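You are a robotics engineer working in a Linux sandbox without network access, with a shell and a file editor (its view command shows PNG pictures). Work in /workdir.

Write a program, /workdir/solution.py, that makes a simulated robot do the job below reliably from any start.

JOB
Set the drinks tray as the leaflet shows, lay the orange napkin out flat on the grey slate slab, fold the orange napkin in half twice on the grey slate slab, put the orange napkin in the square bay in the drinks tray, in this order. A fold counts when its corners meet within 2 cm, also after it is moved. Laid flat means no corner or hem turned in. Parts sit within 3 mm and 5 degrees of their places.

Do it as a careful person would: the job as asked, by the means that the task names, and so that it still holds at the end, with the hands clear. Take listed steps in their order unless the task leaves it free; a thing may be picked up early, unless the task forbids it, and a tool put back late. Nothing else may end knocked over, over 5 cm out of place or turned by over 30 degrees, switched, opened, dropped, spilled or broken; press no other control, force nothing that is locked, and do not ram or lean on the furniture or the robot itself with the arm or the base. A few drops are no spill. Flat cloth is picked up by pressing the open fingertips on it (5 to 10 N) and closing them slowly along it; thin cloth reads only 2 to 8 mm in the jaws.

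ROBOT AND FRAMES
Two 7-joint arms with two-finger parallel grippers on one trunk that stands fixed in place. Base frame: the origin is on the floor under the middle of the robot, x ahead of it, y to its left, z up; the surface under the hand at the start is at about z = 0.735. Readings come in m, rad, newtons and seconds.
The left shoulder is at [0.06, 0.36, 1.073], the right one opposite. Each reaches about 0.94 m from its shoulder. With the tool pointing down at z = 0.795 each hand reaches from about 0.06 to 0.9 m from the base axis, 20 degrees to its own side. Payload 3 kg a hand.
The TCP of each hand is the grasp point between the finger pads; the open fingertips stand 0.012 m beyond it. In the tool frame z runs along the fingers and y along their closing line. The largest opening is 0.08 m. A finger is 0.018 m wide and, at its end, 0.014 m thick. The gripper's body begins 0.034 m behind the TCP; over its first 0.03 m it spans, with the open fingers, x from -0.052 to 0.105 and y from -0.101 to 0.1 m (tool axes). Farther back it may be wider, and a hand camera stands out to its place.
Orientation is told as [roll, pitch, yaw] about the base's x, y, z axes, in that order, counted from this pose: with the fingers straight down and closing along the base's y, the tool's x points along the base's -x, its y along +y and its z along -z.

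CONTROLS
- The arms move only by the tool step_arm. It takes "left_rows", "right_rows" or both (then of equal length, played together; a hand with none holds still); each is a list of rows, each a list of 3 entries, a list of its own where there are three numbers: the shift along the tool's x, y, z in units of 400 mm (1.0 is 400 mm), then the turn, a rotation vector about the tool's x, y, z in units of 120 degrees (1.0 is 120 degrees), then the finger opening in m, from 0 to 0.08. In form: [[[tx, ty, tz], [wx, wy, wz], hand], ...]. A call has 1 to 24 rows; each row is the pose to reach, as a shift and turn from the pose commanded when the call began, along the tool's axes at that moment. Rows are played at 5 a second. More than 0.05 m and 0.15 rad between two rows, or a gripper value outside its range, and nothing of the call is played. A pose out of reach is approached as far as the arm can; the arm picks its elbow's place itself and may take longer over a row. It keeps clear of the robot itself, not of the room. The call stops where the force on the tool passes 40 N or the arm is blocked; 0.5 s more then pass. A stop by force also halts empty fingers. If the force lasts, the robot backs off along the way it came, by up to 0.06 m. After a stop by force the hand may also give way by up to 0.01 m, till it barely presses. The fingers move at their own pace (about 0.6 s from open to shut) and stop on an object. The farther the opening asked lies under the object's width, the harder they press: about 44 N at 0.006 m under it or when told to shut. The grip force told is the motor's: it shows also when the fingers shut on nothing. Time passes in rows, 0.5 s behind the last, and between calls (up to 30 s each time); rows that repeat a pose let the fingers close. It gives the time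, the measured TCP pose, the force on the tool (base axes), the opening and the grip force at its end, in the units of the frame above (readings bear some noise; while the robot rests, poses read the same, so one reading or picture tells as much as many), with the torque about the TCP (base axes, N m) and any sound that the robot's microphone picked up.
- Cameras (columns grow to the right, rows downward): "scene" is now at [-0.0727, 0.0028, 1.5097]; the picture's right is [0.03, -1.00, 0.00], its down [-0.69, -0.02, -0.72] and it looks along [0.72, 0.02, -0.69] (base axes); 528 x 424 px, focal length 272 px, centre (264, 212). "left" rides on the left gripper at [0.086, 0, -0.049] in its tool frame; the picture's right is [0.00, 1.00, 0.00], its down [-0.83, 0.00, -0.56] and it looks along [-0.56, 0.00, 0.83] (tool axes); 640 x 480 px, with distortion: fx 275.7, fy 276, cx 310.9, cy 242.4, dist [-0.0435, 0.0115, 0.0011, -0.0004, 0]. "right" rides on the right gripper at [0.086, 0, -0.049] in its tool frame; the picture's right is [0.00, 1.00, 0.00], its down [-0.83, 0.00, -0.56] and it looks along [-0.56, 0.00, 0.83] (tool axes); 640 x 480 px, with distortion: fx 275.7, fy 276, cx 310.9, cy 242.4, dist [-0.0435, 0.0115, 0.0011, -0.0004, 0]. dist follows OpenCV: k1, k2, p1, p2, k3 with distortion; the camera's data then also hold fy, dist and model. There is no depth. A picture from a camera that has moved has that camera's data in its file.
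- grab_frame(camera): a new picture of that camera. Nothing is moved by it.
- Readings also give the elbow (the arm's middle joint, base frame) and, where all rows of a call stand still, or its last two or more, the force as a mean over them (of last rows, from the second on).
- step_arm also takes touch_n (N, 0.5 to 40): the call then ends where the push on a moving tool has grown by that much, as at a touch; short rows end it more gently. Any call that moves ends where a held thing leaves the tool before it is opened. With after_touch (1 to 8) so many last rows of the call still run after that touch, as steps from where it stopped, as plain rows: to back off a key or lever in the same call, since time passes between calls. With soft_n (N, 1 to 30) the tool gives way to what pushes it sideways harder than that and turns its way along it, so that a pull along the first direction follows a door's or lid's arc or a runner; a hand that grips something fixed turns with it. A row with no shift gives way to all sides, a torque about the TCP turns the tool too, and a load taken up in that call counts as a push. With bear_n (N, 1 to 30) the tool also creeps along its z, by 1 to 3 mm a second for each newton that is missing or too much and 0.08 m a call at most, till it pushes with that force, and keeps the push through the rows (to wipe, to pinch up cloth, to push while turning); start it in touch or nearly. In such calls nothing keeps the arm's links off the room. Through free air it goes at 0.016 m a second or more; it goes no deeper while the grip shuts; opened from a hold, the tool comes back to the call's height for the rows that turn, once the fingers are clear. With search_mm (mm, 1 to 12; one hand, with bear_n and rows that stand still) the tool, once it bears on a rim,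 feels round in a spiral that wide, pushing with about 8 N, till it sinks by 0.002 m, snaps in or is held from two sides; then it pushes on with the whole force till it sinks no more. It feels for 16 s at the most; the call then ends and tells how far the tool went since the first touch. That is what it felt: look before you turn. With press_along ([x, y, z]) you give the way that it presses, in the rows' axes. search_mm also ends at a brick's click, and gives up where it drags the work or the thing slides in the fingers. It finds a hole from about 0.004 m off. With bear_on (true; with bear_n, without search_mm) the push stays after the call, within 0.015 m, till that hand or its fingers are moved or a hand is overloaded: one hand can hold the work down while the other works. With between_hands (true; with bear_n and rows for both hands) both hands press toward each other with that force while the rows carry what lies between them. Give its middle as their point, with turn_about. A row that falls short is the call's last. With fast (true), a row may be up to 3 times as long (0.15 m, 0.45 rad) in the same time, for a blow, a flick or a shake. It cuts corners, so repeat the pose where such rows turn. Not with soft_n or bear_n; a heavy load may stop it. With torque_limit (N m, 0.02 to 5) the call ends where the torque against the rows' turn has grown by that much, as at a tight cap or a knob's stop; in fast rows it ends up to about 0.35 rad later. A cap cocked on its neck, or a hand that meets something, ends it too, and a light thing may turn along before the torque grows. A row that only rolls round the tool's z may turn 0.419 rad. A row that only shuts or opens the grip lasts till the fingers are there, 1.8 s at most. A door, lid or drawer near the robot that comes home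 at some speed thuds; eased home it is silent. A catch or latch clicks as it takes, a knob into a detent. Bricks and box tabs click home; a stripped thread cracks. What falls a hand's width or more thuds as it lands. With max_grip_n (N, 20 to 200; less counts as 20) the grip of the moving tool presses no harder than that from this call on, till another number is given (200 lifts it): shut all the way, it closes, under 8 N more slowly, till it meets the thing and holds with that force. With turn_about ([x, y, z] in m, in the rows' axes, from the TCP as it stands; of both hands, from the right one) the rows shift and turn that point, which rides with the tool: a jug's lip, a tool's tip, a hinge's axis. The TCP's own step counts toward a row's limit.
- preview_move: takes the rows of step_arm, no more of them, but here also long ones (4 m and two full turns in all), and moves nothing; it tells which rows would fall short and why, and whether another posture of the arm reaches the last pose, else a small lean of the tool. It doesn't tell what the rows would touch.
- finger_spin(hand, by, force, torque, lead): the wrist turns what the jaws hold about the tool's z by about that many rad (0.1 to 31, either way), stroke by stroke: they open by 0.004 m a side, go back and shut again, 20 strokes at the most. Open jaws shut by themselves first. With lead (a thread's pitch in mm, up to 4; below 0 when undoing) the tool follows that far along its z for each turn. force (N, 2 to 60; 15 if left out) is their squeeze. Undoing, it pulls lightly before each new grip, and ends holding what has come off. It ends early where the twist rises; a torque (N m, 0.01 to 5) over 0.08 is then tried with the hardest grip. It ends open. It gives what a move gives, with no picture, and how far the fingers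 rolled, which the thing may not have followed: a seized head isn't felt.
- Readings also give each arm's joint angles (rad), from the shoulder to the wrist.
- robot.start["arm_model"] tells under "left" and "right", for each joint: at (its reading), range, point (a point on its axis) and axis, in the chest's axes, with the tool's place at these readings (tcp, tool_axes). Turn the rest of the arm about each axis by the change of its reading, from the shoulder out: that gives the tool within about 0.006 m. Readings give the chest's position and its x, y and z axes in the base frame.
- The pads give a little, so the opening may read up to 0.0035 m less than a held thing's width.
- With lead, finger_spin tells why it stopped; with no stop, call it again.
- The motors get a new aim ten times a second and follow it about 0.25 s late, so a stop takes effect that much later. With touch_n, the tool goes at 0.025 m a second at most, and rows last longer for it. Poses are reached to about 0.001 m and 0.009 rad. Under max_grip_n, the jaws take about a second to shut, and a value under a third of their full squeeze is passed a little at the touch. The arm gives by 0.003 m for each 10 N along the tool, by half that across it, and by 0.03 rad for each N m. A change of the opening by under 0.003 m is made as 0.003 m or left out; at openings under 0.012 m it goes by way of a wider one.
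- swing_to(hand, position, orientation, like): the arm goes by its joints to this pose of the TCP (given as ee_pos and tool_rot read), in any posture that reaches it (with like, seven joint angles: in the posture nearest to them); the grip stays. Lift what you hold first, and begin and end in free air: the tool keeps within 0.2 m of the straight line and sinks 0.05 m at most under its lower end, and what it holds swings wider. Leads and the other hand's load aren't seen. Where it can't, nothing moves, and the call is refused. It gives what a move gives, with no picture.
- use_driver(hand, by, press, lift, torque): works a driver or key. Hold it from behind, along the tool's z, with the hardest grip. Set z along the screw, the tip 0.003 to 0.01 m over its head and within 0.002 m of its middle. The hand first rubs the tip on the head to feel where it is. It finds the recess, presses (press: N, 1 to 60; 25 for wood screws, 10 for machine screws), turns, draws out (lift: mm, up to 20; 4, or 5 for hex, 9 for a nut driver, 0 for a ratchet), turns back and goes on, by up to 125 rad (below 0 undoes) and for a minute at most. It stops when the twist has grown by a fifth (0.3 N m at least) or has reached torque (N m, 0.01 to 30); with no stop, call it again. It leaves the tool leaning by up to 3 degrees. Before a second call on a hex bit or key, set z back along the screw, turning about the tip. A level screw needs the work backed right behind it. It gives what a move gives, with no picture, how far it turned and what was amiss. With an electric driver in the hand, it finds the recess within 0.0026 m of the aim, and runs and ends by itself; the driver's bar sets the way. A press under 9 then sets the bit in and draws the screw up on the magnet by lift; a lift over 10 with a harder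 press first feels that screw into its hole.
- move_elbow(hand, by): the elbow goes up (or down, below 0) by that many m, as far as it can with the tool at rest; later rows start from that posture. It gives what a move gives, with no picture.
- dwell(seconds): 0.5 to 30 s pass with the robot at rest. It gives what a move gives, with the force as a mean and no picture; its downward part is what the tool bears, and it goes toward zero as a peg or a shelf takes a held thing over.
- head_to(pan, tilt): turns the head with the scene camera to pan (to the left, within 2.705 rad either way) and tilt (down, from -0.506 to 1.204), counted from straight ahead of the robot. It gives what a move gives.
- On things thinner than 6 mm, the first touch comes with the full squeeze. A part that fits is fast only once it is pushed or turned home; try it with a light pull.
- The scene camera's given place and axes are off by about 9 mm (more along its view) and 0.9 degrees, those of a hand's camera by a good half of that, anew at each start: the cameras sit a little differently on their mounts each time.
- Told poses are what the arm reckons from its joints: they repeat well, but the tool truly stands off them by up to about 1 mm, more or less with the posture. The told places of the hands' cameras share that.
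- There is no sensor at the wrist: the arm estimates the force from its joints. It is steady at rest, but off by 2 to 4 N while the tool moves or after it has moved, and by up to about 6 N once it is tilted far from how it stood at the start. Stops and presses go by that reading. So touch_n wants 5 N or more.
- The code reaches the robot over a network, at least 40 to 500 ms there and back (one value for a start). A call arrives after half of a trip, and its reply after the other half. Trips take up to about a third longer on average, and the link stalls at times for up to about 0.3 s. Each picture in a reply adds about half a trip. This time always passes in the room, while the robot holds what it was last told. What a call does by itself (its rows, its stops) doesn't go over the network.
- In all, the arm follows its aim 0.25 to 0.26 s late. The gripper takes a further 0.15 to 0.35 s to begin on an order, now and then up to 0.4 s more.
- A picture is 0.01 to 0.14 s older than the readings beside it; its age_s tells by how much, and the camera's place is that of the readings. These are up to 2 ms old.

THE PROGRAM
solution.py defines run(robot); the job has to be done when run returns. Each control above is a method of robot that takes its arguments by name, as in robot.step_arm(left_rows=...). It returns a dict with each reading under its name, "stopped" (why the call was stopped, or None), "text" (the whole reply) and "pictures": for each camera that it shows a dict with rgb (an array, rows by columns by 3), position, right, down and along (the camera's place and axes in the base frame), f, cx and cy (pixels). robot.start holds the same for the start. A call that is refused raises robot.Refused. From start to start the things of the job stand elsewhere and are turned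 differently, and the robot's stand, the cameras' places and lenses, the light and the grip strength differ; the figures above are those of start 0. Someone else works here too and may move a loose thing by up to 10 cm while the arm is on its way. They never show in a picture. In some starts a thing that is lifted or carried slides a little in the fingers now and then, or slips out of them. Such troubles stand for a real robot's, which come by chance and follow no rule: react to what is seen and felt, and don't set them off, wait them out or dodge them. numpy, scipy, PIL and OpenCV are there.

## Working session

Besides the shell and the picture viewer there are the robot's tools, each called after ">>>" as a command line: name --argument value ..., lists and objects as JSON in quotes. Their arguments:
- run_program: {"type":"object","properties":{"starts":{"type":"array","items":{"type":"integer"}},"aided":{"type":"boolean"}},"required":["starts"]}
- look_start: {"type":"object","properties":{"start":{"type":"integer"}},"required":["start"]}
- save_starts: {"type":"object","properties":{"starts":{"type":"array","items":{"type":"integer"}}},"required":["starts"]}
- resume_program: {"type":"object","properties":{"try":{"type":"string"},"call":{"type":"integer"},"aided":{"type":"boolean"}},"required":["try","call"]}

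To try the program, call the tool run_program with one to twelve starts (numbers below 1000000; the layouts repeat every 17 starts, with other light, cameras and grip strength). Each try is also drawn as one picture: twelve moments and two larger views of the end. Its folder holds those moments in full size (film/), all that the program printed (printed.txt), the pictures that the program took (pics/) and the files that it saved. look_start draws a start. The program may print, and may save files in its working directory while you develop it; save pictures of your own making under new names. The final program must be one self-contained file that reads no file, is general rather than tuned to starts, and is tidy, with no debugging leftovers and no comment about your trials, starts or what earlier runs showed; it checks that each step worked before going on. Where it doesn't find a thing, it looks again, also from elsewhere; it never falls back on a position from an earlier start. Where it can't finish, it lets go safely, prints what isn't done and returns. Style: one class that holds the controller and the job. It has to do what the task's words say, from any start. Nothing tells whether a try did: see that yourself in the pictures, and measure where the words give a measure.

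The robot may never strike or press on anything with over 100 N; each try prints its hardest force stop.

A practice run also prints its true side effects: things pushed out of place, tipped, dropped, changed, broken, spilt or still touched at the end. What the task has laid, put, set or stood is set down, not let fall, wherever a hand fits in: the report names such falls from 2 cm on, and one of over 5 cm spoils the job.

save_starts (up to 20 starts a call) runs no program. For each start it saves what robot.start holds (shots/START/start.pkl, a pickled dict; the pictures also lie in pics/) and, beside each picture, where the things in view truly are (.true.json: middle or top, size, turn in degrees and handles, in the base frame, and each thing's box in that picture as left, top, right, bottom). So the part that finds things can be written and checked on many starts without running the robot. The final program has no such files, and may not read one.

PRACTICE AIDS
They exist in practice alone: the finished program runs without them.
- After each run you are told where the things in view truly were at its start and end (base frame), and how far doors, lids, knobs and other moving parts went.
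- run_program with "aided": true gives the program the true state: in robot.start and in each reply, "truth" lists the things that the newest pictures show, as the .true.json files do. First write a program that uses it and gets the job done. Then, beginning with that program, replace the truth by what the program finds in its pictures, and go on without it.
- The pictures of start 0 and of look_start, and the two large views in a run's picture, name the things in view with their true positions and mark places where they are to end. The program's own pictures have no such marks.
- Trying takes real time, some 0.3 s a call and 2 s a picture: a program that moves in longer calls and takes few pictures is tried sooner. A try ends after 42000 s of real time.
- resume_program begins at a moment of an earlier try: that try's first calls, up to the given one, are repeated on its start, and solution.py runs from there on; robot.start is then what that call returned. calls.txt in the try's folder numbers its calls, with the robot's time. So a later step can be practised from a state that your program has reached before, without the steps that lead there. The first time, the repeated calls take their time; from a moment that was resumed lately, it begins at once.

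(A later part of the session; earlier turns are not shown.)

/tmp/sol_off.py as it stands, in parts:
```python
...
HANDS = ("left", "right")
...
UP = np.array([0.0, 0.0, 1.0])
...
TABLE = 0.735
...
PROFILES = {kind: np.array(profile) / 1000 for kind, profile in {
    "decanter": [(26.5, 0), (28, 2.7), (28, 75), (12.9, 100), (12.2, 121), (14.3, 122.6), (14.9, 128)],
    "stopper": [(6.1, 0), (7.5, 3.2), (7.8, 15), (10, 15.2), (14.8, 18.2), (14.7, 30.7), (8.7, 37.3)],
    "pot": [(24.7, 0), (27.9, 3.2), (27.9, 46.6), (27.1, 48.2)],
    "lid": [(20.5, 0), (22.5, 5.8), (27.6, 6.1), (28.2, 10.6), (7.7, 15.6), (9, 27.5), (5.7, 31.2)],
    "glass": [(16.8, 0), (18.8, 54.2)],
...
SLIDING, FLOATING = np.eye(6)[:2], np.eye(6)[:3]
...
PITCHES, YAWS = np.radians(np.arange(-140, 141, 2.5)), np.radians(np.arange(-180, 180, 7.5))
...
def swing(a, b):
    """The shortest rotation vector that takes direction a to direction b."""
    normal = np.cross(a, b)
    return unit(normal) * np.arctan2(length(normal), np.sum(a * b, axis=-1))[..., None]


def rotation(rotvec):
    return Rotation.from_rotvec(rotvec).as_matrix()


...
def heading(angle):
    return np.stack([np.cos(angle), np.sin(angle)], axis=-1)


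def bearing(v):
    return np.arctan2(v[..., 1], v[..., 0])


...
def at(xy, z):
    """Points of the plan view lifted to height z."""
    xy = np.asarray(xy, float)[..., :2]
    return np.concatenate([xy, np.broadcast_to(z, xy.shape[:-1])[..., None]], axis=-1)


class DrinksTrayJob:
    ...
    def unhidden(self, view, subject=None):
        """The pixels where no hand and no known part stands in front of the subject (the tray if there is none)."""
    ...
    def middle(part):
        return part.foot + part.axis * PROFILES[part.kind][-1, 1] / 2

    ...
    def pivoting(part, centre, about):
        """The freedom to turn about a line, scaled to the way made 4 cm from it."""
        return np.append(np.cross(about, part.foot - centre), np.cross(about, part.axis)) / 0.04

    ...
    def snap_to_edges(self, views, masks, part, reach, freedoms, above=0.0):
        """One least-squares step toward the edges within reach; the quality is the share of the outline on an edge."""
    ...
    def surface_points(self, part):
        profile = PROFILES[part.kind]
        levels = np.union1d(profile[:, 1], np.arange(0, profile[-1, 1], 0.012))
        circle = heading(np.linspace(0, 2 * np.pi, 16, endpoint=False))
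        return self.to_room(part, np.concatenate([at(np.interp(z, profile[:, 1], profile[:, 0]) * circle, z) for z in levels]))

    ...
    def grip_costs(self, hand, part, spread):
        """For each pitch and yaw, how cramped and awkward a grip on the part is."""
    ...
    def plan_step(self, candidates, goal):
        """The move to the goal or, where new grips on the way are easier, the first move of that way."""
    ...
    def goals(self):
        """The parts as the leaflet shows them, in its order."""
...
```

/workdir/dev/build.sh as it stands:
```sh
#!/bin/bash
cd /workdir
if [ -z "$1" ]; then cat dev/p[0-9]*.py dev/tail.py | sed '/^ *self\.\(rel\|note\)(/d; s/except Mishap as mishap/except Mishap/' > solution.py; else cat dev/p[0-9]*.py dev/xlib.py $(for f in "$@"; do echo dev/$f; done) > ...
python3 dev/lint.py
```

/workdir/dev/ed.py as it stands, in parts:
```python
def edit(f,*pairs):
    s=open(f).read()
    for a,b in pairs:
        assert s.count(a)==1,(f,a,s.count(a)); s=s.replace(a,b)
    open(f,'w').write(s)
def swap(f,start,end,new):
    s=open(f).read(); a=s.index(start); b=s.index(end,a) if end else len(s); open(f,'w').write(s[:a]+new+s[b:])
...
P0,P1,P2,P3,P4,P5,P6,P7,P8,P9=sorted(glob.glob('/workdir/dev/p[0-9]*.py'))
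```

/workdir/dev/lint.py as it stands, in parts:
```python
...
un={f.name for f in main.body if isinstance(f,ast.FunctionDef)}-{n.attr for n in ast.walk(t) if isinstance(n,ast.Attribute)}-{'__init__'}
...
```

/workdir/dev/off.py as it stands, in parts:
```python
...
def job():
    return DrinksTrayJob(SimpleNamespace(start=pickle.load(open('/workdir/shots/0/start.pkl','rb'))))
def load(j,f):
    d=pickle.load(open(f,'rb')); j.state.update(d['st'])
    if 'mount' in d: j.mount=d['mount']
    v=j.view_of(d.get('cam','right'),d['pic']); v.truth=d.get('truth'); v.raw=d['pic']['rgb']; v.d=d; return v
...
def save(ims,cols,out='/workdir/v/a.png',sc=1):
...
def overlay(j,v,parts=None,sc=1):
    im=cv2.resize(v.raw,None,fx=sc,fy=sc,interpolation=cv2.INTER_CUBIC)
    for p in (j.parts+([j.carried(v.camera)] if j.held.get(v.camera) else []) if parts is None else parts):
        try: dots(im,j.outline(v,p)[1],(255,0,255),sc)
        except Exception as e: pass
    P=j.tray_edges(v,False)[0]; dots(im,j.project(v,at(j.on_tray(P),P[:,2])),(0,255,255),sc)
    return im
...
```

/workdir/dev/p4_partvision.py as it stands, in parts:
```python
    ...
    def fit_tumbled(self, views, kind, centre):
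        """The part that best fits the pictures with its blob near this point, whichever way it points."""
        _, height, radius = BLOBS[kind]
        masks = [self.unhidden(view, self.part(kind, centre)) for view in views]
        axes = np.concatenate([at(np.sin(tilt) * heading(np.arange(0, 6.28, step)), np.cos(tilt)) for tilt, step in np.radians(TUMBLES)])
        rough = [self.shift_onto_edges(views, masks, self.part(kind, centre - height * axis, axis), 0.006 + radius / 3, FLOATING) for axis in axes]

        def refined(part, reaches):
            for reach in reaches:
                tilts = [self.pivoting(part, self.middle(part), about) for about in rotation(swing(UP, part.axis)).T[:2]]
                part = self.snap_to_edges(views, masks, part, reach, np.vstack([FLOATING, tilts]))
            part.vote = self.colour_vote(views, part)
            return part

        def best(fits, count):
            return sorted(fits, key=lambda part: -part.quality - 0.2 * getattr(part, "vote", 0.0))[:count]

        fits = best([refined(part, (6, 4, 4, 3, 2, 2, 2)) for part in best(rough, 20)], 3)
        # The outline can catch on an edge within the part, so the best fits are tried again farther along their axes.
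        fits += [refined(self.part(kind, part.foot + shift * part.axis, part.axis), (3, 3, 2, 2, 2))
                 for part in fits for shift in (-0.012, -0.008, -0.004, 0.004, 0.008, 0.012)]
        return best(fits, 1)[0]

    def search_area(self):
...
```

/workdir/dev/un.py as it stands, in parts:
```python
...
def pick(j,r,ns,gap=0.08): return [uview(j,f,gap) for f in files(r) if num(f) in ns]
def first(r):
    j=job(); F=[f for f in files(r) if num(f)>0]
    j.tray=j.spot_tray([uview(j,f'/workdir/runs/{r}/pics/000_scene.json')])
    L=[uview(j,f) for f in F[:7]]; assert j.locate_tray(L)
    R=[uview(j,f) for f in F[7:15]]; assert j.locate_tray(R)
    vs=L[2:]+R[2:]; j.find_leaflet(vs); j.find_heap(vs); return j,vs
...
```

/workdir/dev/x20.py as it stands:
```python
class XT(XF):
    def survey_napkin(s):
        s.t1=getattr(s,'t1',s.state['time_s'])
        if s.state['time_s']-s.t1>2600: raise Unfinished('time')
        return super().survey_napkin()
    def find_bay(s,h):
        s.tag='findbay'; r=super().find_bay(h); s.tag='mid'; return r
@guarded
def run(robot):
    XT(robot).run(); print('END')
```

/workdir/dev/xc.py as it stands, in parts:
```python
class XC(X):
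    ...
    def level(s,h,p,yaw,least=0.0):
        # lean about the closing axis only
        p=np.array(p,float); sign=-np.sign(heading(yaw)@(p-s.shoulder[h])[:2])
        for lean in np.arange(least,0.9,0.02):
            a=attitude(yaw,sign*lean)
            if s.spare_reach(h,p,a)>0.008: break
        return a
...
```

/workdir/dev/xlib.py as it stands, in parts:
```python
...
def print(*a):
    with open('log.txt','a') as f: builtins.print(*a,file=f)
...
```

```bash
cd /workdir; cat dev/p9_fold.py dev/tail.py
```

```text
    # ------------------------------------------- folding and stowing the napkin

    @staticmethod
    def tip_pose(hand, spot, height, tilt, apart=0.0, turn=0.0):
        """The pose with the fingertips here, the jaws closing fore and aft, and the fingers tilted to point ahead."""
        axes = rotation(turn * UP) @ rotation([0.0, -tilt, 0.0]) @ attitude(ABREAST[hand], -apart)
        return at(spot, TABLE + height) - FINGER[0][0] * axes[:, 2], axes

    def folding_pose(self, hand, spot, height, apart, turn=0.0):
        """The pose as upright and as near to this height as the reach and the room allow, and its tilt."""
        tilts = np.arange(0.0, 0.9, 0.02)
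        positions, axes = map(np.array, zip(*(self.tip_pose(hand, spot, height + 0.015 * tilt, tilt, apart, turn) for tilt in tilts)))
        positions[:, 2] = np.maximum(positions[:, 2], TABLE + 0.006 - (axes[:, 2] @ HAND_CORNERS.T).min(axis=1))
        room = self.clearance(hand, positions, axes, 0.02, self.obstacles())
        best = np.argmax(5 * np.minimum(room, 0.005) + np.minimum(self.spare_reach(hand, positions, axes), 0.003))
        return self.within_reach(hand, positions[best], axes[best]), tilts[best]

    def slide_out(self, napkin, lane, overhang):
        """Draw the near hem out over the table's edge; gives its two corners."""
        self.draw_hem(napkin, NEAR, np.array([self.edge - overhang, lane]))
        depths, napkin = length(napkin.sides[[0, 2]]), self.survey_napkin()
        ends = napkin.outline[napkin.outline[:, 0] < self.edge + 0.045, 1]
        hems = napkin.points[[1, 2], 0] - depths
        self.note((hems, self.edge))
        if len(ends) < 4 or np.abs(hems - self.edge + overhang).max() > 0.012:
            raise Mishap("the napkin's hem does not lie along the table's edge")
        hems = (hems + self.edge - overhang) / 2
        return {"right": np.array([hems[0], ends.min() + 0.002]), "left": np.array([hems[1], ends.max() - 0.003])}

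    def scoop(self, lanes, strokes, apart):
        """Raise a finger of each hand under the overhanging hem and close on it, which takes all layers.

        Then each hand in turn strokes the hem out to its corner while the other one holds it.
        """
        crowded = np.ptp(list(lanes.values())) < 0.15

        def pose(hand, back, height, aside, opening=0.08):
            lean = apart[hand] + 10 * crowded * max(-aside, 0.0)
            ahead, up = (-back, height) + opening / 2 * heading(SCOOP_TILT) + FINGER[0][1] * lean * across(heading(SCOOP_TILT))
            return self.tip_pose(hand, (self.edge + ahead, lanes[hand] + SIDE[hand] * aside), up, SCOOP_TILT, lean)

        def close(hand, asides, openings):
            path = [(*pose(hand, 0.002, 0.005, aside, w), max(w - 0.004, min(openings))) for aside, w in np.broadcast(asides, openings)]
            self.play({hand: path}, max_grip_n=20)
            if not min(openings):
                self.play({hand: path[-1:]})
                self.pinching.add(hand)
                self.check_pinches()

        self.make_room_for(next(iter(lanes)))
        for hand in lanes:
            position, axes = pose(hand, 0.05, 0.13, 0.05)
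            upright = position + 0.06 * UP, attitude(ABREAST[hand])
            if not self.swing_arm(hand, *upright, EDGE_POSTURES[hand][0]):
                self.travel(hand, *upright)
                self.swing_arm(hand, *upright, EDGE_POSTURES[hand][0])
            self.swing_arm(hand, position, axes, EDGE_POSTURES[hand][1])
            self.through(hand, [pose(hand, 0.045, height, 0.05) for height in (0.06, -0.027)], 0.08, 0.025)
        for hand in reversed(lanes):
            for stops, step in ((((0.045, -0.027),), 0.02), (((0.002, -0.027), (0.002, -0.027), (0.002, 0.004)), 0.006)):
                self.through(hand, [pose(hand, *stop, -strokes[hand]) for stop in stops], step=step)
                self.check_arrival(hand, pose(hand, *stops[-1], -strokes[hand])[0])
            close(hand, -strokes[hand], np.linspace(0.08, 0.008 if self.pinching else 0.0, 20))
        for hand in [hand for hand in lanes if strokes[hand]]:
            if hand in self.pinching:
                close(hand, -strokes[hand], [0.008])
            close(hand, np.arange(-strokes[hand], 0.001, 0.005), [0.008])
            close(hand, 0.0, [0.004, 0.0])
        self.rel('shut')
        if max(self.width(hand) for hand in lanes) > CROSSWISE:
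            raise Mishap("the hem stands crosswise in the jaws")

    def take_hem(self, napkin, lane, insets, strokes, apart):
        """Get the near hem into the hands, each so far in from the corner named for it; gives the corners and the hands' lanes."""
        depth = length(napkin.sides[0])
        for overhang in OVERHANGS:
            try:
                corners = self.slide_out(napkin, lane, overhang)
                lanes = {hand: corners[side][1] - SIDE[side] * inset for hand, (side, inset) in insets.items()}
                self.scoop(lanes, strokes, apart)
                return corners, lanes
            except Mishap as mishap:
                self.note(mishap)
                self.release(insets)
                self.draw_hem(self.survey_napkin(), FAR, np.array([self.slab[0, 0] + 0.015 + depth, lane]))
                napkin = self.survey_napkin()
                if abs(length(napkin.sides[[0, 2]]) - depth).max() > 0.012:
                    break
        raise Mishap("the hands do not get hold of the napkin's hem")

    def far_corner(self, hand, point):
        """The corner near this point where the far hem of the lying half meets its side."""
        napkin = self.see_napkin(self.look(hand), TABLE + 0.004)
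        ahead, out = ((napkin.outline - point) * (1, SIDE[hand])).T if napkin else np.zeros((2, 0))
        side = out[(np.abs(ahead + 0.04) < 0.018) & (np.abs(out) < 0.045)]
        end = ahead[(np.abs(out - np.median(side) + 0.035) < 0.025) & (np.abs(ahead) < 0.045)] if len(side) else []
        if len(end) < 5:
            raise Mishap("the napkin has not followed the hands")
        return point + (np.median(end), SIDE[hand] * np.median(side))

    def folding_lane(self, width):
        """Where the middle of a napkin this wide has to lie for the right hand to fold it most upright."""
        lanes = np.arange(self.slab[0, 1] + 0.02 + width / 2, self.slab[1, 1] - 0.012 - width / 2, 0.007)
        return min(lanes, key=lambda lane: 0.1 * abs(lane - self.stage[1]) + sum(
            self.folding_pose("right", (self.slab[0, 0] + ahead, lane - width / 2 + 0.013), 0.009, 0.24)[1] for ahead in (0.115, 0.125, 0.145)))

    def fold(self, napkin, width, strokes, apart, allowance, thickest=CROSSWISE):
        """Take the near corners over to the far ones."""
        lane = self.folding_lane(width)
        corners, lanes = self.take_hem(napkin, lane, {hand: (hand, INSET) for hand in HANDS}, strokes, apart)
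        if max(self.width(hand) for hand in HANDS) > thickest:
            self.release(HANDS)
            raise Mishap("the hem is doubled over in the jaws")
        spare = {hand: self.edge - corners[hand][0] + 0.006 for hand in HANDS}

        def go(spots, stops, step, turn=0.0):
            routes = {hand: [self.folding_pose(hand, spot + ahead * heading(turn), height, apart[hand], turn)[0] for ahead, height in stops]
                      for hand, spot in spots.items()}
            self.together(routes, step)

        far, shift = self.slab[0, 0] + 0.008 + NAPKIN / 2, lane - width / 2 - corners["right"][1]
        spots = {hand: np.array([far - NAPKIN + spare[hand], lanes[hand] + shift]) for hand in HANDS}
        go(spots, ((0.055, 0.025), (0.0, 0.025), (0.04, 0.074), (0.111, 0.103)), 0.012)
        self.check_pinches()
        goals = {hand: self.far_corner(hand, np.array([far, corners[hand][1] + shift])) for hand in HANDS}
        self.rel('apex', [])
        line = unit(goals["left"] - goals["right"])
        spots = {hand: goals[hand] - SIDE[hand] * INSET * line + spare[hand] * across(line) + allowance[hand] for hand in HANDS}
        go(spots, ((-0.05, 0.063), (-0.02, 0.03), (0.0, 0.009)), 0.008, bearing(-across(line)))
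        self.rel('down')
        self.play({hand: [(*self.pose(hand), 0.02)] * 3 for hand in HANDS})
        self.pinching.clear()
        go(spots, ((0.01, 0.01), (0.02, 0.01), (0.03, 0.01), (0.02, 0.06)), 0.008, bearing(-across(line)))
        layers = 2 * NAPKIN / width
        stops = (-0.045, 0.016), (-0.022, 0.014), *[(-0.005, 0.002 + LAYER * layers)] * 2, (0.0, 0.04)
        self.stroke("left", (goals["left"] + goals["right"]) / 2, HEMS[FAR], stops, 0.07)
        for hand in HANDS[:1] if width < NAPKIN else HANDS:
            self.wipe_corner("left", goals[hand], 0.6 * SIDE[hand], layers)
        return self.check_folded(self.survey_napkin(), width, (2,) if width < NAPKIN else (1, 2))

    def check_folded(self, napkin, width, corners=()):
        """A layer that sticks out or is turned in shows in the outline's size or shape."""
        excess = length(napkin.sides[:3]) - (NAPKIN / 2, width, NAPKIN / 2)
        frame = napkin.points.astype(np.float32)
        bulge = max(abs(cv2.pointPolygonTest(frame, point.tolist(), True)) for point in napkin.outline)
        self.note((excess, round(bulge, 4), [round(self.stagger(napkin, k), 4) for k in corners]))
        if excess.max() > 0.017 or excess.min() < -0.02 or bulge > 0.016 or any(self.stagger(napkin, k) > 0.0195 for k in corners):
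            raise Mishap("the napkin's corners do not meet")
        return napkin

    def turn_napkin(self, napkin, turn, goal):
        """Press on the folded napkin's middle, turn it, and slide it to lie square at the goal."""
        place = np.array([goal[0], self.stage[1]])
        for _ in range(4):
            middle, askew = napkin.points.mean(axis=0), bearing(across(napkin.sides[3] - napkin.sides[1]) + napkin.sides[0] - napkin.sides[2])
            if not turn and abs(askew) < 0.15 and length(middle - goal) < 0.02:
                return napkin
            self.drag(middle, place, askew + np.pi / 2 * (length(napkin.sides[0]) > 0.2), turn - askew, 0.08)
            napkin, place, turn = self.survey_napkin(), goal, 0.0
        raise Mishap("the napkin does not follow the fingers")

    def find_bay(self, hand):
        """The middle of the bay, for which the tray is looked for anew if it has been moved."""
        if not self.tray_stays(self.look_down(hand, self.on_tray(BAY_MIDDLE)), 0.7):
            self.find_tray(hand)
        return self.on_tray(BAY_MIDDLE)

    def stow(self, napkin):
        """Take the folded napkin by its four hems, near the corners, and lay it in the bay."""
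        hand = "left" if self.on_tray(BAY_MIDDLE)[1] > self.tray[1] else "right"
        bay, turn = self.find_bay(hand), wrap(self.tray[2] + np.pi / 2, np.pi)
        lane = min(self.stage[1], self.shoulder[hand][1] + 0.655)
        napkin = self.turn_napkin(napkin, np.pi, np.array([self.slab[0, 0] + 0.09, lane]))
        corners, lanes = self.take_hem(napkin, lane, {hand: ("right", 0.045)}, {hand: 0.0}, {hand: 0.0})
        lane = lanes[hand]
        middle = bay + (lane - (corners["left"][1] + corners["right"][1]) / 2) * across(heading(turn))

        def over_bay(ahead, height, tilt=SCOOP_TILT):
            return self.within_reach(hand, *self.tip_pose(hand, middle + ahead * heading(turn), height, tilt, 0.0, turn))

        for route, step in (([self.tip_pose(hand, (self.edge + 0.06, lane), 0.14, SCOOP_TILT)], 0.012),
                            ([self.tip_pose(hand, (self.edge + 0.07, middle[1]), 0.15, SCOOP_TILT), over_bay(0.05, 0.155), over_bay(0.075, 0.14)], 0.02),
                            ([over_bay(0.04, 0.112), over_bay(-0.005, 0.075), over_bay(-0.046, 0.027, 0.5)], 0.01)):
            self.through(hand, route, step=step)
            self.rel('stow', ['scene', hand])
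            self.check_pinches()
            self.check_arrival(hand, route[-1][0])
        self.fingers(hand, [0.02] * 3)
        self.pinching.clear()
        self.through(hand, [over_bay(-0.086, 0.067, 0.5)], step=0.008)
        napkin = self.check_stowed(hand, self.find_bay(hand))
        self.wipe_corner(hand, napkin.points[0], bearing(napkin.points[0] - napkin.points[2]), 4)
        self.check_stowed(hand, self.on_tray(BAY_MIDDLE))

    def check_stowed(self, hand, bay):
        napkin = self.see_round(hand, bay)
        if not napkin or not self.in_bay(napkin.outline, -0.004).all():
            raise Mishap("the napkin does not lie within the bay")
        return self.check_folded(napkin, NAPKIN / 2)

    # ------------------------------------------------------------------ the job

    def serve_napkin(self):
        """Spread, fold and stow the napkin, beginning anew if a step spoils it."""
        self.find_slab()
        limits = itertools.cycle((DOUBLED, DOUBLED, CROSSWISE))
        while self.state["time_s"] < PATIENCE:
            try:
                folded, self.steps_done = self.steps_done > 1, 1
                napkin = self.spread_napkin(folded)
                self.steps_done = 2
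                napkin = self.fold(napkin, **FIRST_FOLD, thickest=next(limits))
                napkin = self.turn_napkin(napkin, np.pi / 2, np.array([self.slab[0, 0] + 0.15, self.folding_lane(NAPKIN / 2)]))
                napkin = self.fold(napkin, **SECOND_FOLD)
                self.steps_done = 3
                self.stow(napkin)
                return
            except Mishap as mishap:
                self.note(mishap)
                self.put_down()
        raise Unfinished("the napkin does not stay folded")

    def free_hands(self):
        """Lower what the hands hold till it touches, let go of it and bring them clear."""
        if self.pinching:
            self.put_down()
        for hand in HANDS:
            if self.held[hand]:
                part = self.carried(hand)
                for spot in self.halfway_spots(part, 0.04)[:1]:
                    self.bring(hand, self.pose(hand)[0] + spot - part.foot + 0.04 * UP, self.pose(hand)[1])
                self.move(hand, at(self.pose(hand)[0], TABLE), step=0.005, touch_n=6)
                self.let_go(hand, self.carried(hand))
        for hand in sorted(HANDS, key=lambda hand: -self.pose(hand)[0][0]):
            self.park(hand)

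    def run(self):
        try:
            self.set_tray()
            self.serve_napkin()
        except (Unfinished, self.robot.Refused) as trouble:
            print(f"Not done: {', '.join(STEPS[self.steps_done:])} ({trouble})")
        finally:
            with contextlib.suppress(self.robot.Refused):
                self.free_hands()


def run(robot):
    DrinksTrayJob(robot).run()
```

```bash
cd /workdir; ls /tmp/*.pk /tmp/*.py 2>/dev/null | head -30; cat dev/un.py; cat dev/smoke.sh; cat dev/xp.py | head -80
```

```text
/tmp/a.py
/tmp/c.py
/tmp/d357.pk
/tmp/d403.pk
/tmp/d97.pk
/tmp/e.py
/tmp/e052.py
/tmp/e1.py
/tmp/e2.py
/tmp/e3.py
/tmp/g.py
/tmp/h.py
/tmp/keep.py
/tmp/l.py
/tmp/o.py
/tmp/p.py
/tmp/p178.pk
/tmp/p3_old.py
/tmp/p8_old.py
/tmp/q.py
/tmp/s.py
/tmp/sits.pk
/tmp/sol_off.py
/tmp/t.py
/tmp/t1.py
/tmp/t2.py
/tmp/t3.py
/tmp/t4.py
/tmp/t5.py
/tmp/u.py
# rebuild the job's state from the pictures of an unaided run
exec(open('/workdir/dev/off.py').read())
import json
from PIL import Image
def files(r): return sorted([f for f in glob.glob(f'/workdir/runs/{r}/pics/*.json') if 'true' not in f],key=lambda f:int(os.path.basename(f).split('_')[0]))
def num(f): return int(os.path.basename(f).split('_')[0])
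def uview(j,f,gap=0.08):
    d=json.load(open(f)); d['rgb']=np.array(Image.open(f[:-5]+'.png').convert('RGB')); cam=f[:-5].split('_')[-1]
    if cam in HANDS:
        y,dn,al=(np.array(d[k]) for k in('right','down','along')); A=Rotation.from_matrix(np.column_stack([-0.56*al-0.83*dn,y,0.83*al-0.56*dn])).as_matrix()
        j.state[cam+'_ee_pos']=np.array(d['position'])-A@EYE; j.state[cam+'_tool_rot']=Rotation.from_matrix(A@FINGERS_DOWN).as_euler('xyz'); j.state[cam+'_width']=gap
    v=j.view_of(cam,d); v.raw=d['rgb']; v.n=num(f); return v
def pick(j,r,ns,gap=0.08): return [uview(j,f,gap) for f in files(r) if num(f) in ns]
def first(r):
    j=job(); F=[f for f in files(r) if num(f)>0]
    j.tray=j.spot_tray([uview(j,f'/workdir/runs/{r}/pics/000_scene.json')])
    L=[uview(j,f) for f in F[:7]]; assert j.locate_tray(L)
    R=[uview(j,f) for f in F[7:15]]; assert j.locate_tray(R)
    vs=L[2:]+R[2:]; j.find_leaflet(vs); j.find_heap(vs); return j,vs
def call_of(r,n):
    g=[int(l.split()[0]) for l in open(f'/workdir/runs/{r}/calls.txt') if 'grab_frame' in l]; return g[[num(f) for f in files(r) if num(f)>0].index(n)]
#!/bin/bash
cd /workdir
H=0 SEE=1 FLAT=1 PATCH='J=DrinksTrayJob; J.check_folded=lambda s,n,w,*k:n; J.slide_out=lambda s,n,l,o:{"right":np.array([.497,.2]),"left":np.array([.497,.46])}; tn=J.turn_napkin; J.turn_napkin=lambda s,n,t,g:n; fc=J.far_corner; J.far_corner=lambda s,h,p:p' timeout 500 python3 dev/mock.py runs/020_start36/243top.pkl | tail -2; grep -A12 CRASH /tmp/mock/log.txt | head -30; grep MISHAP /tmp/mock/log.txt | cut -c1-120 | sed 's/\] .*//' | sort | uniq -c
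H=0 SEE=1 PATCH='XF.ROUNDS=3' timeout 500 python3 dev/mock.py runs/020_start36/{235,242,243}top.pkl | tail -1; grep -A12 CRASH /tmp/mock/log.txt | head -30; grep MISHAP /tmp/mock/log.txt | cut -c1-120 | sed 's/\] .*//' | sort | uniq -c
import glob,traceback
class XP(X):
    def look(s,c):
        v=super().look(c)
        if s.slab is not None: s.ntop=s.n; s.tell(s.tag)
        return v
    def tell(s,tag):
        try:
            n=s.nap(); C=s.corners()
            print('SHOT',s.n,tag,s.state['time_s'],'open',n['lies_open'],'top',n['top_z'],np.round((C-[0,0,TABLE])*1e3).astype(int).tolist(),'sides',np.round(length(C-np.roll(C,1,0))*1e3))
        except Exception as e: print('SHOT',s.n,tag,'no truth')
    def mark(s,a,b):
        f=glob.glob(f'{s.ntop:03d}*.pkl')[0]; d=pickle.load(open(f,'rb')); d.setdefault('marks',[]).append((a,b)); pickle.dump(d,open(f,'wb'))
    def survey_napkin(s):
        s.tag='top'; n=super().survey_napkin(); s.tag='mid'
        print(f'NAP {n.share:.2f}',n.whole.astype(int),np.round(length(n.sides)*1e3).astype(int)); return n
    def pinch(s,h,spot,axes,*a):
        if axes is not None: d=axes[:2,1]*s.opening[h]/2; s.mark(spot-d,spot+d)
        try: super().pinch(h,spot,axes,*a)
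        finally: s.log('pinch',h)
    def drag(s,a,b,*k): s.mark(a,b); super().drag(a,b,*k)
    def hang(s,*a):
        r=super().hang(*a); print(f'SPAN {r:.3f}'); return r
    ROUNDS=24; ntop=0
    def study(s,cams):
        n=s.ntop; s.tag='study'
        for c in cams: s.look(c)
        s.tag='mid'; s.ntop=n
    def corner_below(s,*a):
        s.tag='low'
        try: return super().corner_below(*a)
        finally: s.tag='mid'
    def gaps(s,m):
        C=s.corners(); D=length(C[:,None]-C[None]); print('GAPS',m,np.sort(np.round(D[np.triu_indices(4,1)]*1e3).astype(int)))
    def note(s,m):
        if isinstance(m,Exception): print('MISHAP',m,[f.name for f in traceback.extract_tb(m.__traceback__)][1:],s.state['time_s'])
        else: print('NOTE',*m)
    def find_slab(s):
        super().find_slab(); print('INIT',s.slab.ravel(),s.stage,s.state['time_s']); s.keep()
    def prepare(s):
        try: s.set_tray()
        except Unfinished as e: print('TRAY',e); raise
        s.tag='start'; s.find_slab(s.view_from_above(np.array([0.69,s.tray[1]+0.37])))
        print('INIT',s.slab.ravel(),s.stage,s.state['time_s']); s.keep()
    KEEP=('mount','white','tray','parts','leaflet','heap','slab','stage','lanes')
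    def keep(s): pickle.dump({k:getattr(s,k) for k in s.KEEP},open('state.pk','wb'))
    @classmethod
    def resume(cls,robot,run):
        st=pickle.load(open(f'/workdir/shots/{int(run.split("start")[1])%17}/start.pkl','rb')); st.pop('pictures'); st.update({k:v for k,v in robot.start.items() if k!='pictures'})
        st.update(robot.dwell(seconds=0.5))
        s=cls(SimpleNamespace(start=st)); s.robot=robot; s.__dict__.update(pickle.load(open(f'/workdir/runs/{run}/state.pk','rb'))); s.keep()
        s.opening={h:0.0 if s.width(h)<0.012 else min(0.08,s.width(h)) for h in HANDS}; print('INIT'); return s
def guarded(f):
    def run(robot):
        try: f(robot)
        except Exception: print('CRASH',traceback.format_exc()[-700:])
    return run
```

```bash
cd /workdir
cat > /tmp/t6.py <<'E'
exec(open('/workdir/dev/un.py').read())
import pickle,time
r='052_start178'
j,vs=first(r)
P=pickle.load(open('/tmp/p178.pk','rb')); print(type(P), [(p.kind,np.round(p.foot,3)) for p in P][:12])
for f in ('d97','d357','d403'):
    d=pickle.load(open(f'/tmp/{f}.pk','rb')); print(f,d if not isinstance(d,list) else d[:2])
print(j.tray, j.leaflet[:,0].min(), j.leaflet[j.leaflet[:,2]<=TABLE][[0,-1]])
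E
dev/build.sh >/dev/null; python3 /tmp/t6.py 2>&1 | cut -c1-400 | head -30; cat dev/off.py | head -40; ls -t /tmp/*.py | head -3
```

```text
Traceback (most recent call last):
  File "/tmp/t6.py", line 5, in <module>
    P=pickle.load(open('/tmp/p178.pk','rb')); print(type(P), [(p.kind,np.round(p.foot,3)) for p in P][:12])
                                                               ^^^^^^
AttributeError: 'list' object has no attribute 'kind'
import glob,pickle,sys,os
src=''.join(open(f).read() for f in sorted(glob.glob('/workdir/dev/p[0-9]*.py')))
open('/tmp/sol_off.py','w').write(src)
exec(compile(src,'/tmp/sol_off.py','exec'),globals())
np.set_printoptions(precision=4,suppress=True,linewidth=200)
SURVEY=[0,1,19,3,5,6,24,9,10,28,12,13]
def job():
    return DrinksTrayJob(SimpleNamespace(start=pickle.load(open('/workdir/shots/0/start.pkl','rb'))))
def load(j,f):
    d=pickle.load(open(f,'rb')); j.state.update(d['st'])
    if 'mount' in d: j.mount=d['mount']
    v=j.view_of(d.get('cam','right'),d['pic']); v.truth=d.get('truth'); v.raw=d['pic']['rgb']; v.d=d; return v
def truth(vs,name):
    o={}
    for v in vs:
        for t in v.truth:
            if t['name'].endswith(name): o[str(t)]=t
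    return list(o.values())
def save(ims,cols,out='/workdir/v/a.png',sc=1):
    ims=[np.clip(i,0,255).astype(np.uint8) for i in ims]
    ims=[np.dstack([i]*3) if i.ndim==2 else i for i in ims]
    H=max(i.shape[0] for i in ims);W=max(i.shape[1] for i in ims)
    ims=[cv2.copyMakeBorder(i,0,H-i.shape[0]+1,0,W-i.shape[1]+1,0) for i in ims]
    while len(ims)%cols: ims.append(ims[0]*0)
    im=np.vstack([np.hstack(ims[i:i+cols]) for i in range(0,len(ims),cols)])[:,:,::-1]
    if sc!=1: im=cv2.resize(im,None,fx=sc,fy=sc,interpolation=cv2.INTER_AREA if sc<1 else cv2.INTER_CUBIC)
    cv2.imwrite(out,im)
def label(im,t):
    im=np.ascontiguousarray(np.clip(im,0,255).astype(np.uint8)); cv2.putText(im,t,(2,11),0,0.38,(0,0,0),3); cv2.putText(im,t,(2,11),0,0.38,(255,255,0),1); return im
NAMES={'decanter':'decanter','stopper':'glass stopper','pot':'olive pot','lid':'pot lid','glass':'liqueur glass','ring':'stopper ring'}
def trueparts(j,vs):
    return [j.part(k,[*t['centre'][:2],t['foot_top_z'][0]]) for k,n in NAMES.items() for t in truth(vs,n)]
def survey(s):
    cal=pickle.load(open('/workdir/dev/cal.pkl','rb'))
    j=job(); j.mount=cal[s][0]; j.tray=cal[s][1]['right']
    vs=[load(j,f) for f in sorted(glob.glob(f'/workdir/runs/006_start{s}/*.pkl'))]
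    j.balance_colours(vs[:5]); j.balance_colours(vs[5:8])
    return j,vs
def full(f):
    j=job(); d=pickle.load(open(f,'rb'))
/tmp/sol_off.py
/tmp/t6.py
/tmp/c.py
```

```bash
cd /workdir; cat > /tmp/t6.py <<'E'
exec(open('/workdir/dev/un.py').read())
import pickle,time
r='052_start178'
j,vs=first(r)
P=pickle.load(open('/tmp/p178.pk','rb')); print([type(p) for p in P]); 
for p in P: print(str(p)[:600])
for f in ('d97','d357','d403'):
    d=pickle.load(open(f'/tmp/{f}.pk','rb')); print(f,str(d)[:300])
print(j.tray, j.leaflet[:,0].min(), j.leaflet[j.leaflet[:,2]<=TABLE][[0,-1]])
E
python3 /tmp/t6.py 2>&1 | cut -c1-400 | head -30; tail -12 dev/off.py; cat /tmp/c.py
```

```text
[<class 'list'>, <class 'types.SimpleNamespace'>]
[namespace(kind='pot', foot=array([ 0.7704, -0.2668,  0.735 ]), axis=array([0., 0., 1.]), seat=None, quality=np.float64(0.9505637467476149), vote=np.float64(0.6321154681762288)), namespace(kind='lid', foot=array([ 0.6907, -0.272 ,  0.735 ]), axis=array([0., 0., 1.]), seat=None, quality=np.float64(0.8545727136431784), vote=np.float64(0.5922855896579508)), namespace(kind='glass', foot=array([0.6005,
namespace(kind='decanter', foot=array([ 0.8619, -0.2455,  0.7559]), axis=array([0.1963, 0.8913, 0.4086]), seat=None, quality=np.float64(0.48773006134969327), vote=np.float32(0.8712487))
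d97 namespace(kind='decanter', foot=array([ 0.8601, -0.2528,  0.7564]), axis=array([0.1969, 0.8998, 0.3894]), seat=None, quality=np.float64(0.6118143459915611), vote=np.float32(0.8454332))
d357 namespace(kind='decanter', foot=array([ 0.8608, -0.2532,  0.7532]), axis=array([0.1826, 0.8887, 0.4205]), seat=None, quality=np.float64(0.655862726406101), vote=np.float32(0.84647936))
d403 namespace(kind='decanter', foot=array([ 0.9228, -0.1214,  0.7714]), axis=array([ 0.1397,  0.958 , -0.2505]), seat=None, quality=np.float64(0.551789077212806), vote=np.float32(0.9527534))
[ 0.7916  0.0058 -1.5299] 0.9213615777274565 [[ 0.9214 -0.2482  0.735 ]
 [ 0.9756  0.2018  0.735 ]]
    j.white=d['white']; j.tray=d['tray']; j.parts=d['parts']; j.held=d['held']
    return j,load(j,f)
def dots(im,P,c,sc=1):
    for q in P: cv2.circle(im,tuple(np.round(np.clip((q+0.5)*sc-0.5,-9999,9999)).astype(int).tolist()),1 if sc>1.5 else 0,c,-1)
def overlay(j,v,parts=None,sc=1):
    im=cv2.resize(v.raw,None,fx=sc,fy=sc,interpolation=cv2.INTER_CUBIC)
    for p in (j.parts+([j.carried(v.camera)] if j.held.get(v.camera) else []) if parts is None else parts):
        try: dots(im,j.outline(v,p)[1],(255,0,255),sc)
        except Exception as e: pass
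    P=j.tray_edges(v,False)[0]; dots(im,j.project(v,at(j.on_tray(P),P[:,2])),(0,255,255),sc)
    return im
def G(p): return sorted(glob.glob('/workdir/runs/'+p))
exec(open('/workdir/dev/un.py').read())
import time
r='052_start178'; j=job(); j.__dict__.update(pickle.load(open(f'/workdir/runs/{r}/state.pk','rb'))); j.parts,_=pickle.load(open('/tmp/p178.pk','rb'))
ims=[]
B=j.blobs(pick(j,r,[377,379,381,383,385,391,393,395,397,399,401]),'decanter',1); print(B)
for ns,c in (([97,99,101],[.868,-.1912,.784]),([357,359,361],[.868,-.1912,.784]),([403,405,407],B[0])):
    V=pick(j,r,ns); t=time.time()
    p=j.fit_tumbled(V,'decanter',np.array(c)); print(ns,c,p.foot,p.axis,round(p.quality,2),round(p.vote,2),'low',j.surface_points(p)[:,2].min(),j.middle(p),time.time()-t)
    ims+=[overlay(j,v,[p]) for v in V]
    pickle.dump(p,open(f'/tmp/d{ns[0]}.pk','wb'))
save(ims[3:],3,sc=0.8)
```

```bash
cd /workdir; cat > /tmp/c2.py <<'E'
exec(open('/workdir/dev/un.py').read())
import time
r='052_start178'; j=job(); j.__dict__.update(pickle.load(open(f'/workdir/runs/{r}/state.pk','rb'))); j.parts,_=pickle.load(open('/tmp/p178.pk','rb'))
V=pick(j,r,[403,405,407])
kind='decanter'
ims=[]
def refined(part, reaches, masks):
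    for reach in reaches:
        tilts = [j.pivoting(part, j.middle(part), about) for about in rotation(swing(UP, part.axis)).T[:2]]
        part = j.snap_to_edges(V, masks, part, reach, np.vstack([FLOATING, tilts]))
    return part
m=np.array([0.931,-0.062,0.763])
for yaw in (1.35,1.45,1.57):
    ax=at(heading(yaw),0.0)
    p=j.part(kind,m-0.064*ax,ax)
    masks=[j.unhidden(v,p) for v in V]
    q=refined(p,(6,4,4,3,2,2,2),masks); print(yaw,q.foot,q.axis,q.quality,j.middle(q),j.surface_points(q)[:,2].min())
ims=[v.raw for v in V]+[overlay(j,v,[q]) for v in V]
save(ims,3,sc=0.8)
E
python3 /tmp/c2.py 2>&1 | cut -c1-300 | head
```

```text
1.35 [ 0.92   -0.1238  0.7603] [0.1651 0.9863 0.0004] 0.49555160142348753 [ 0.9306 -0.0607  0.7604] 0.7327325246942017
1.45 [ 0.9255 -0.1242  0.7609] [0.0755 0.9971 0.0077] 0.6383970177073626 [ 0.9303 -0.0604  0.7613] 0.7329572201696478
1.57 [ 0.9276 -0.1241  0.7585] [0.0479 0.9986 0.0202] 0.5956232159847764 [ 0.9307 -0.0602  0.7598] 0.730562440280143
```

View /workdir/v/a.png

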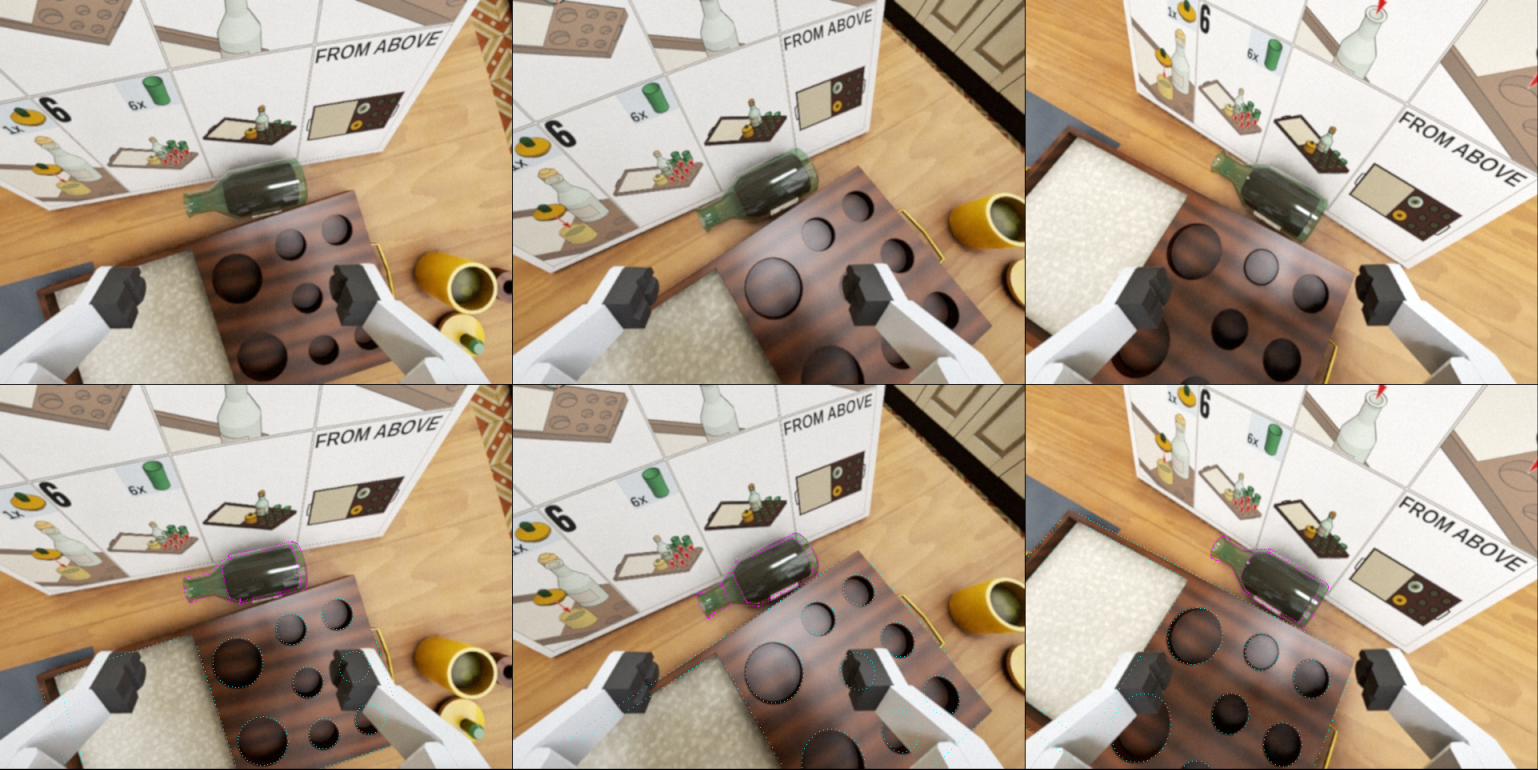

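```bash
cd /workdir; python3 - <<'E'
exec(open('/workdir/dev/ed.py').read())
swap(P4,"        # The outline can catch on an edge within the part","        return best(fits, 1)[0]\n",'''        # The outline can catch on an edge within the part, so the best fits are tried again along their axes, and level.
        widest, tall = PROFILES[kind].max(axis=0)
        retries = [self.part(kind, part.foot + shift * part.axis, part.axis) for part in fits for shift in (-0.012, -0.008, -0.004, 0.004, 0.008, 0.012)]
        retries += [self.part(kind, at(self.middle(part), TABLE + widest) - tall / 2 * axis, axis)
                    for part in fits if abs(part.axis[2]) < 0.5 for axis in at(heading(bearing(part.axis) + np.array([-0.06, 0.0, 0.06])), 0.0)]
        fits += [refined(part, (4, 3, 3, 2, 2, 2)) for part in retries]
        return best([part for part in fits if self.surface_points(part)[:, 2].min() > TABLE - 0.006] or fits, 1)[0]
''')
E
cat dev/ed.py; sed -n '/def fit_tumbled/,/def search_area/p' dev/p4_partvision.py | tail -16; python3 /tmp/c.py 2>&1 | cut -c1-300
```

```text
def edit(f,*pairs):
    s=open(f).read()
    for a,b in pairs:
        assert s.count(a)==1,(f,a,s.count(a)); s=s.replace(a,b)
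    open(f,'w').write(s)
def swap(f,start,end,new):
    s=open(f).read(); a=s.index(start); b=s.index(end,a) if end else len(s); open(f,'w').write(s[:a]+new+s[b:])
import glob
P0,P1,P2,P3,P4,P5,P6,P7,P8,P9=sorted(glob.glob('/workdir/dev/p[0-9]*.py'))
            return part

        def best(fits, count):
            return sorted(fits, key=lambda part: -part.quality - 0.2 * getattr(part, "vote", 0.0))[:count]

        fits = best([refined(part, (6, 4, 4, 3, 2, 2, 2)) for part in best(rough, 20)], 3)
        # The outline can catch on an edge within the part, so the best fits are tried again along their axes, and level.
        widest, tall = PROFILES[kind].max(axis=0)
        retries = [self.part(kind, part.foot + shift * part.axis, part.axis) for part in fits for shift in (-0.012, -0.008, -0.004, 0.004, 0.008, 0.012)]
        retries += [self.part(kind, at(self.middle(part), TABLE + widest) - tall / 2 * axis, axis)
                    for part in fits if abs(part.axis[2]) < 0.5 for axis in at(heading(bearing(part.axis) + np.array([-0.06, 0.0, 0.06])), 0.0)]
        fits += [refined(part, (4, 3, 3, 2, 2, 2)) for part in retries]
        return best([part for part in fits if self.surface_points(part)[:, 2].min() > TABLE - 0.006] or fits, 1)[0]
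        return best(fits, 1)[0]

    def search_area(self):
[array([ 0.934 , -0.0622,  0.762 ])]
[97, 99, 101] [0.868, -0.1912, 0.784] [ 0.8599 -0.2536  0.7584] [0.1984 0.9082 0.3686] 0.69 0.85 low 0.7338176826408463 [ 0.8726 -0.1955  0.782 ] 10.469579696655273
[357, 359, 361] [0.868, -0.1912, 0.784] [ 0.8609 -0.2533  0.7535] [0.1813 0.889  0.4205] 0.66 0.85 low 0.7296895564250502 [ 0.8725 -0.1964  0.7804] 10.841835260391235
[403, 405, 407] [ 0.934  -0.0622  0.762 ] [ 0.9253 -0.122   0.7619] [0.0963 0.9953 0.0025] 0.54 0.95 low 0.7340245051067767 [ 0.9314 -0.0583  0.762 ] 10.276488780975342
```

```bash
cd /workdir; python3 - <<'E'
exec(open('/workdir/dev/ed.py').read())
edit(P4,("or fits, 1)[0]\n        return best(fits, 1)[0]\n","or fits, 1)[0]\n"))
E
cat > /tmp/c3.py <<'E'
exec(open('/workdir/dev/un.py').read())
import time
r='052_start178'; j=job(); j.__dict__.update(pickle.load(open(f'/workdir/runs/{r}/state.pk','rb'))); parts,_=pickle.load(open('/tmp/p178.pk','rb'))
for f in ('d97','d403'):
    p=pickle.load(open(f'/tmp/{f}.pk','rb')); j.parts=[q for q in parts if q.kind!='decanter']+[p]
    g=j.goals()[0]; t=time.time(); pl=j.plan_step([p],g)
    print(f,pl.hand,round(pl.cost,2),round(pl.total,2),np.degrees([pl.pitch,pl.take,pl.put]),pl.goal.foot,pl.goal.axis,time.time()-t)
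    for h in HANDS:
        c=j.grip_costs(h,p,0.016); i=np.unravel_index(c.argmin(),c.shape); print(h,c.min(),np.degrees([PITCHES[i[0]],YAWS[i[1]]]),np.isfinite(c).sum())
E
python3 /tmp/c3.py 2>&1 | cut -c1-300
```

```text
d97 right 3.04 3.04 [-57.5  45.   67.5] [ 0.8391 -0.0283  0.744 ] [0. 0. 1.] 0.47218823432922363
left inf [-140. -180.] 0
right 0.30132949233896467 [-70.   52.5] 286
d403 left inf inf [-140. -180. -180.] [ 0.8391 -0.0283  0.744 ] [0. 0. 1.] 3.2980833053588867
left inf [-140. -180.] 0
right inf [-140. -180.] 0
```

```bash
cd /workdir; dev/build.sh xp.py xf.py x20.py; dev/smoke.sh 2>/dev/null | head -30; dev/build.sh; python3 -c "import ast;ast.parse(open('solution.py').read())"; wc -l solution.py; grep -n "self.rel\|self.note(" solution.py | head -3; mkdir -p dev/bak058; cp dev/p[0-9]*.py dev/tail.py dev/bak058; cp solution.py dev/final058.py; find runs -type f | wc -l; ls runs | cut -c1-3 | uniq -c | tr '\n' ' '
```

```text
ok 91 calls 320 s
ok 983 calls 2616 s
     16 MISHAP the hands do not get hold of the napkin's hem ['f', 'fold', 'take_hem'
     50 MISHAP the napkin's hem does not lie along the table's edge ['slide_out'
2073 solution.py
1494:            self.release([hand])
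1504:            self.release(spots)
1594:            self.release([hand])
10418
      1 002       1 003       1 004       4 005      12 006       3 007       6 008       4 009       4 010       3 011       5 012       1 013       1 014       1 015       1 016       5 017       5 018       5 019       8 020       1 021       1 022       1 023       1 024       1 025       1 026       1 027       1 028       1 029       1 030       1 031       1 032       1 033       1 034       8 035       1 036       8 037      12 038      12 039      12 040      12 041      12 043       1 044       1 045       1 046       1 047       1 048      12 049      12 050      12 051      12 052       1 053       1 054       1 055       1 056       1 057 
```

```bash
cd /workdir; for p in 00 01 020 03 040 041 043 049 050 051 052; do echo $p $(find runs/${p}* -type f | wc -l); done | tr '\n' ';'; echo; rm -rf runs/03[5789]_* runs/04[013]_* runs/050_*/film runs/051_*/film; for d in runs/050_* runs/051_*; do case $d in *175) ;; *) rm -rf $d/pics;; esac; done; find runs -type f | wc -l; du -sh runs
```

```text
00 155;01 155;020 69;03 201;040 0;041 70;043 215;049 214;050 1940;051 3250;052 3558;
6968
2.9G	runs
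```

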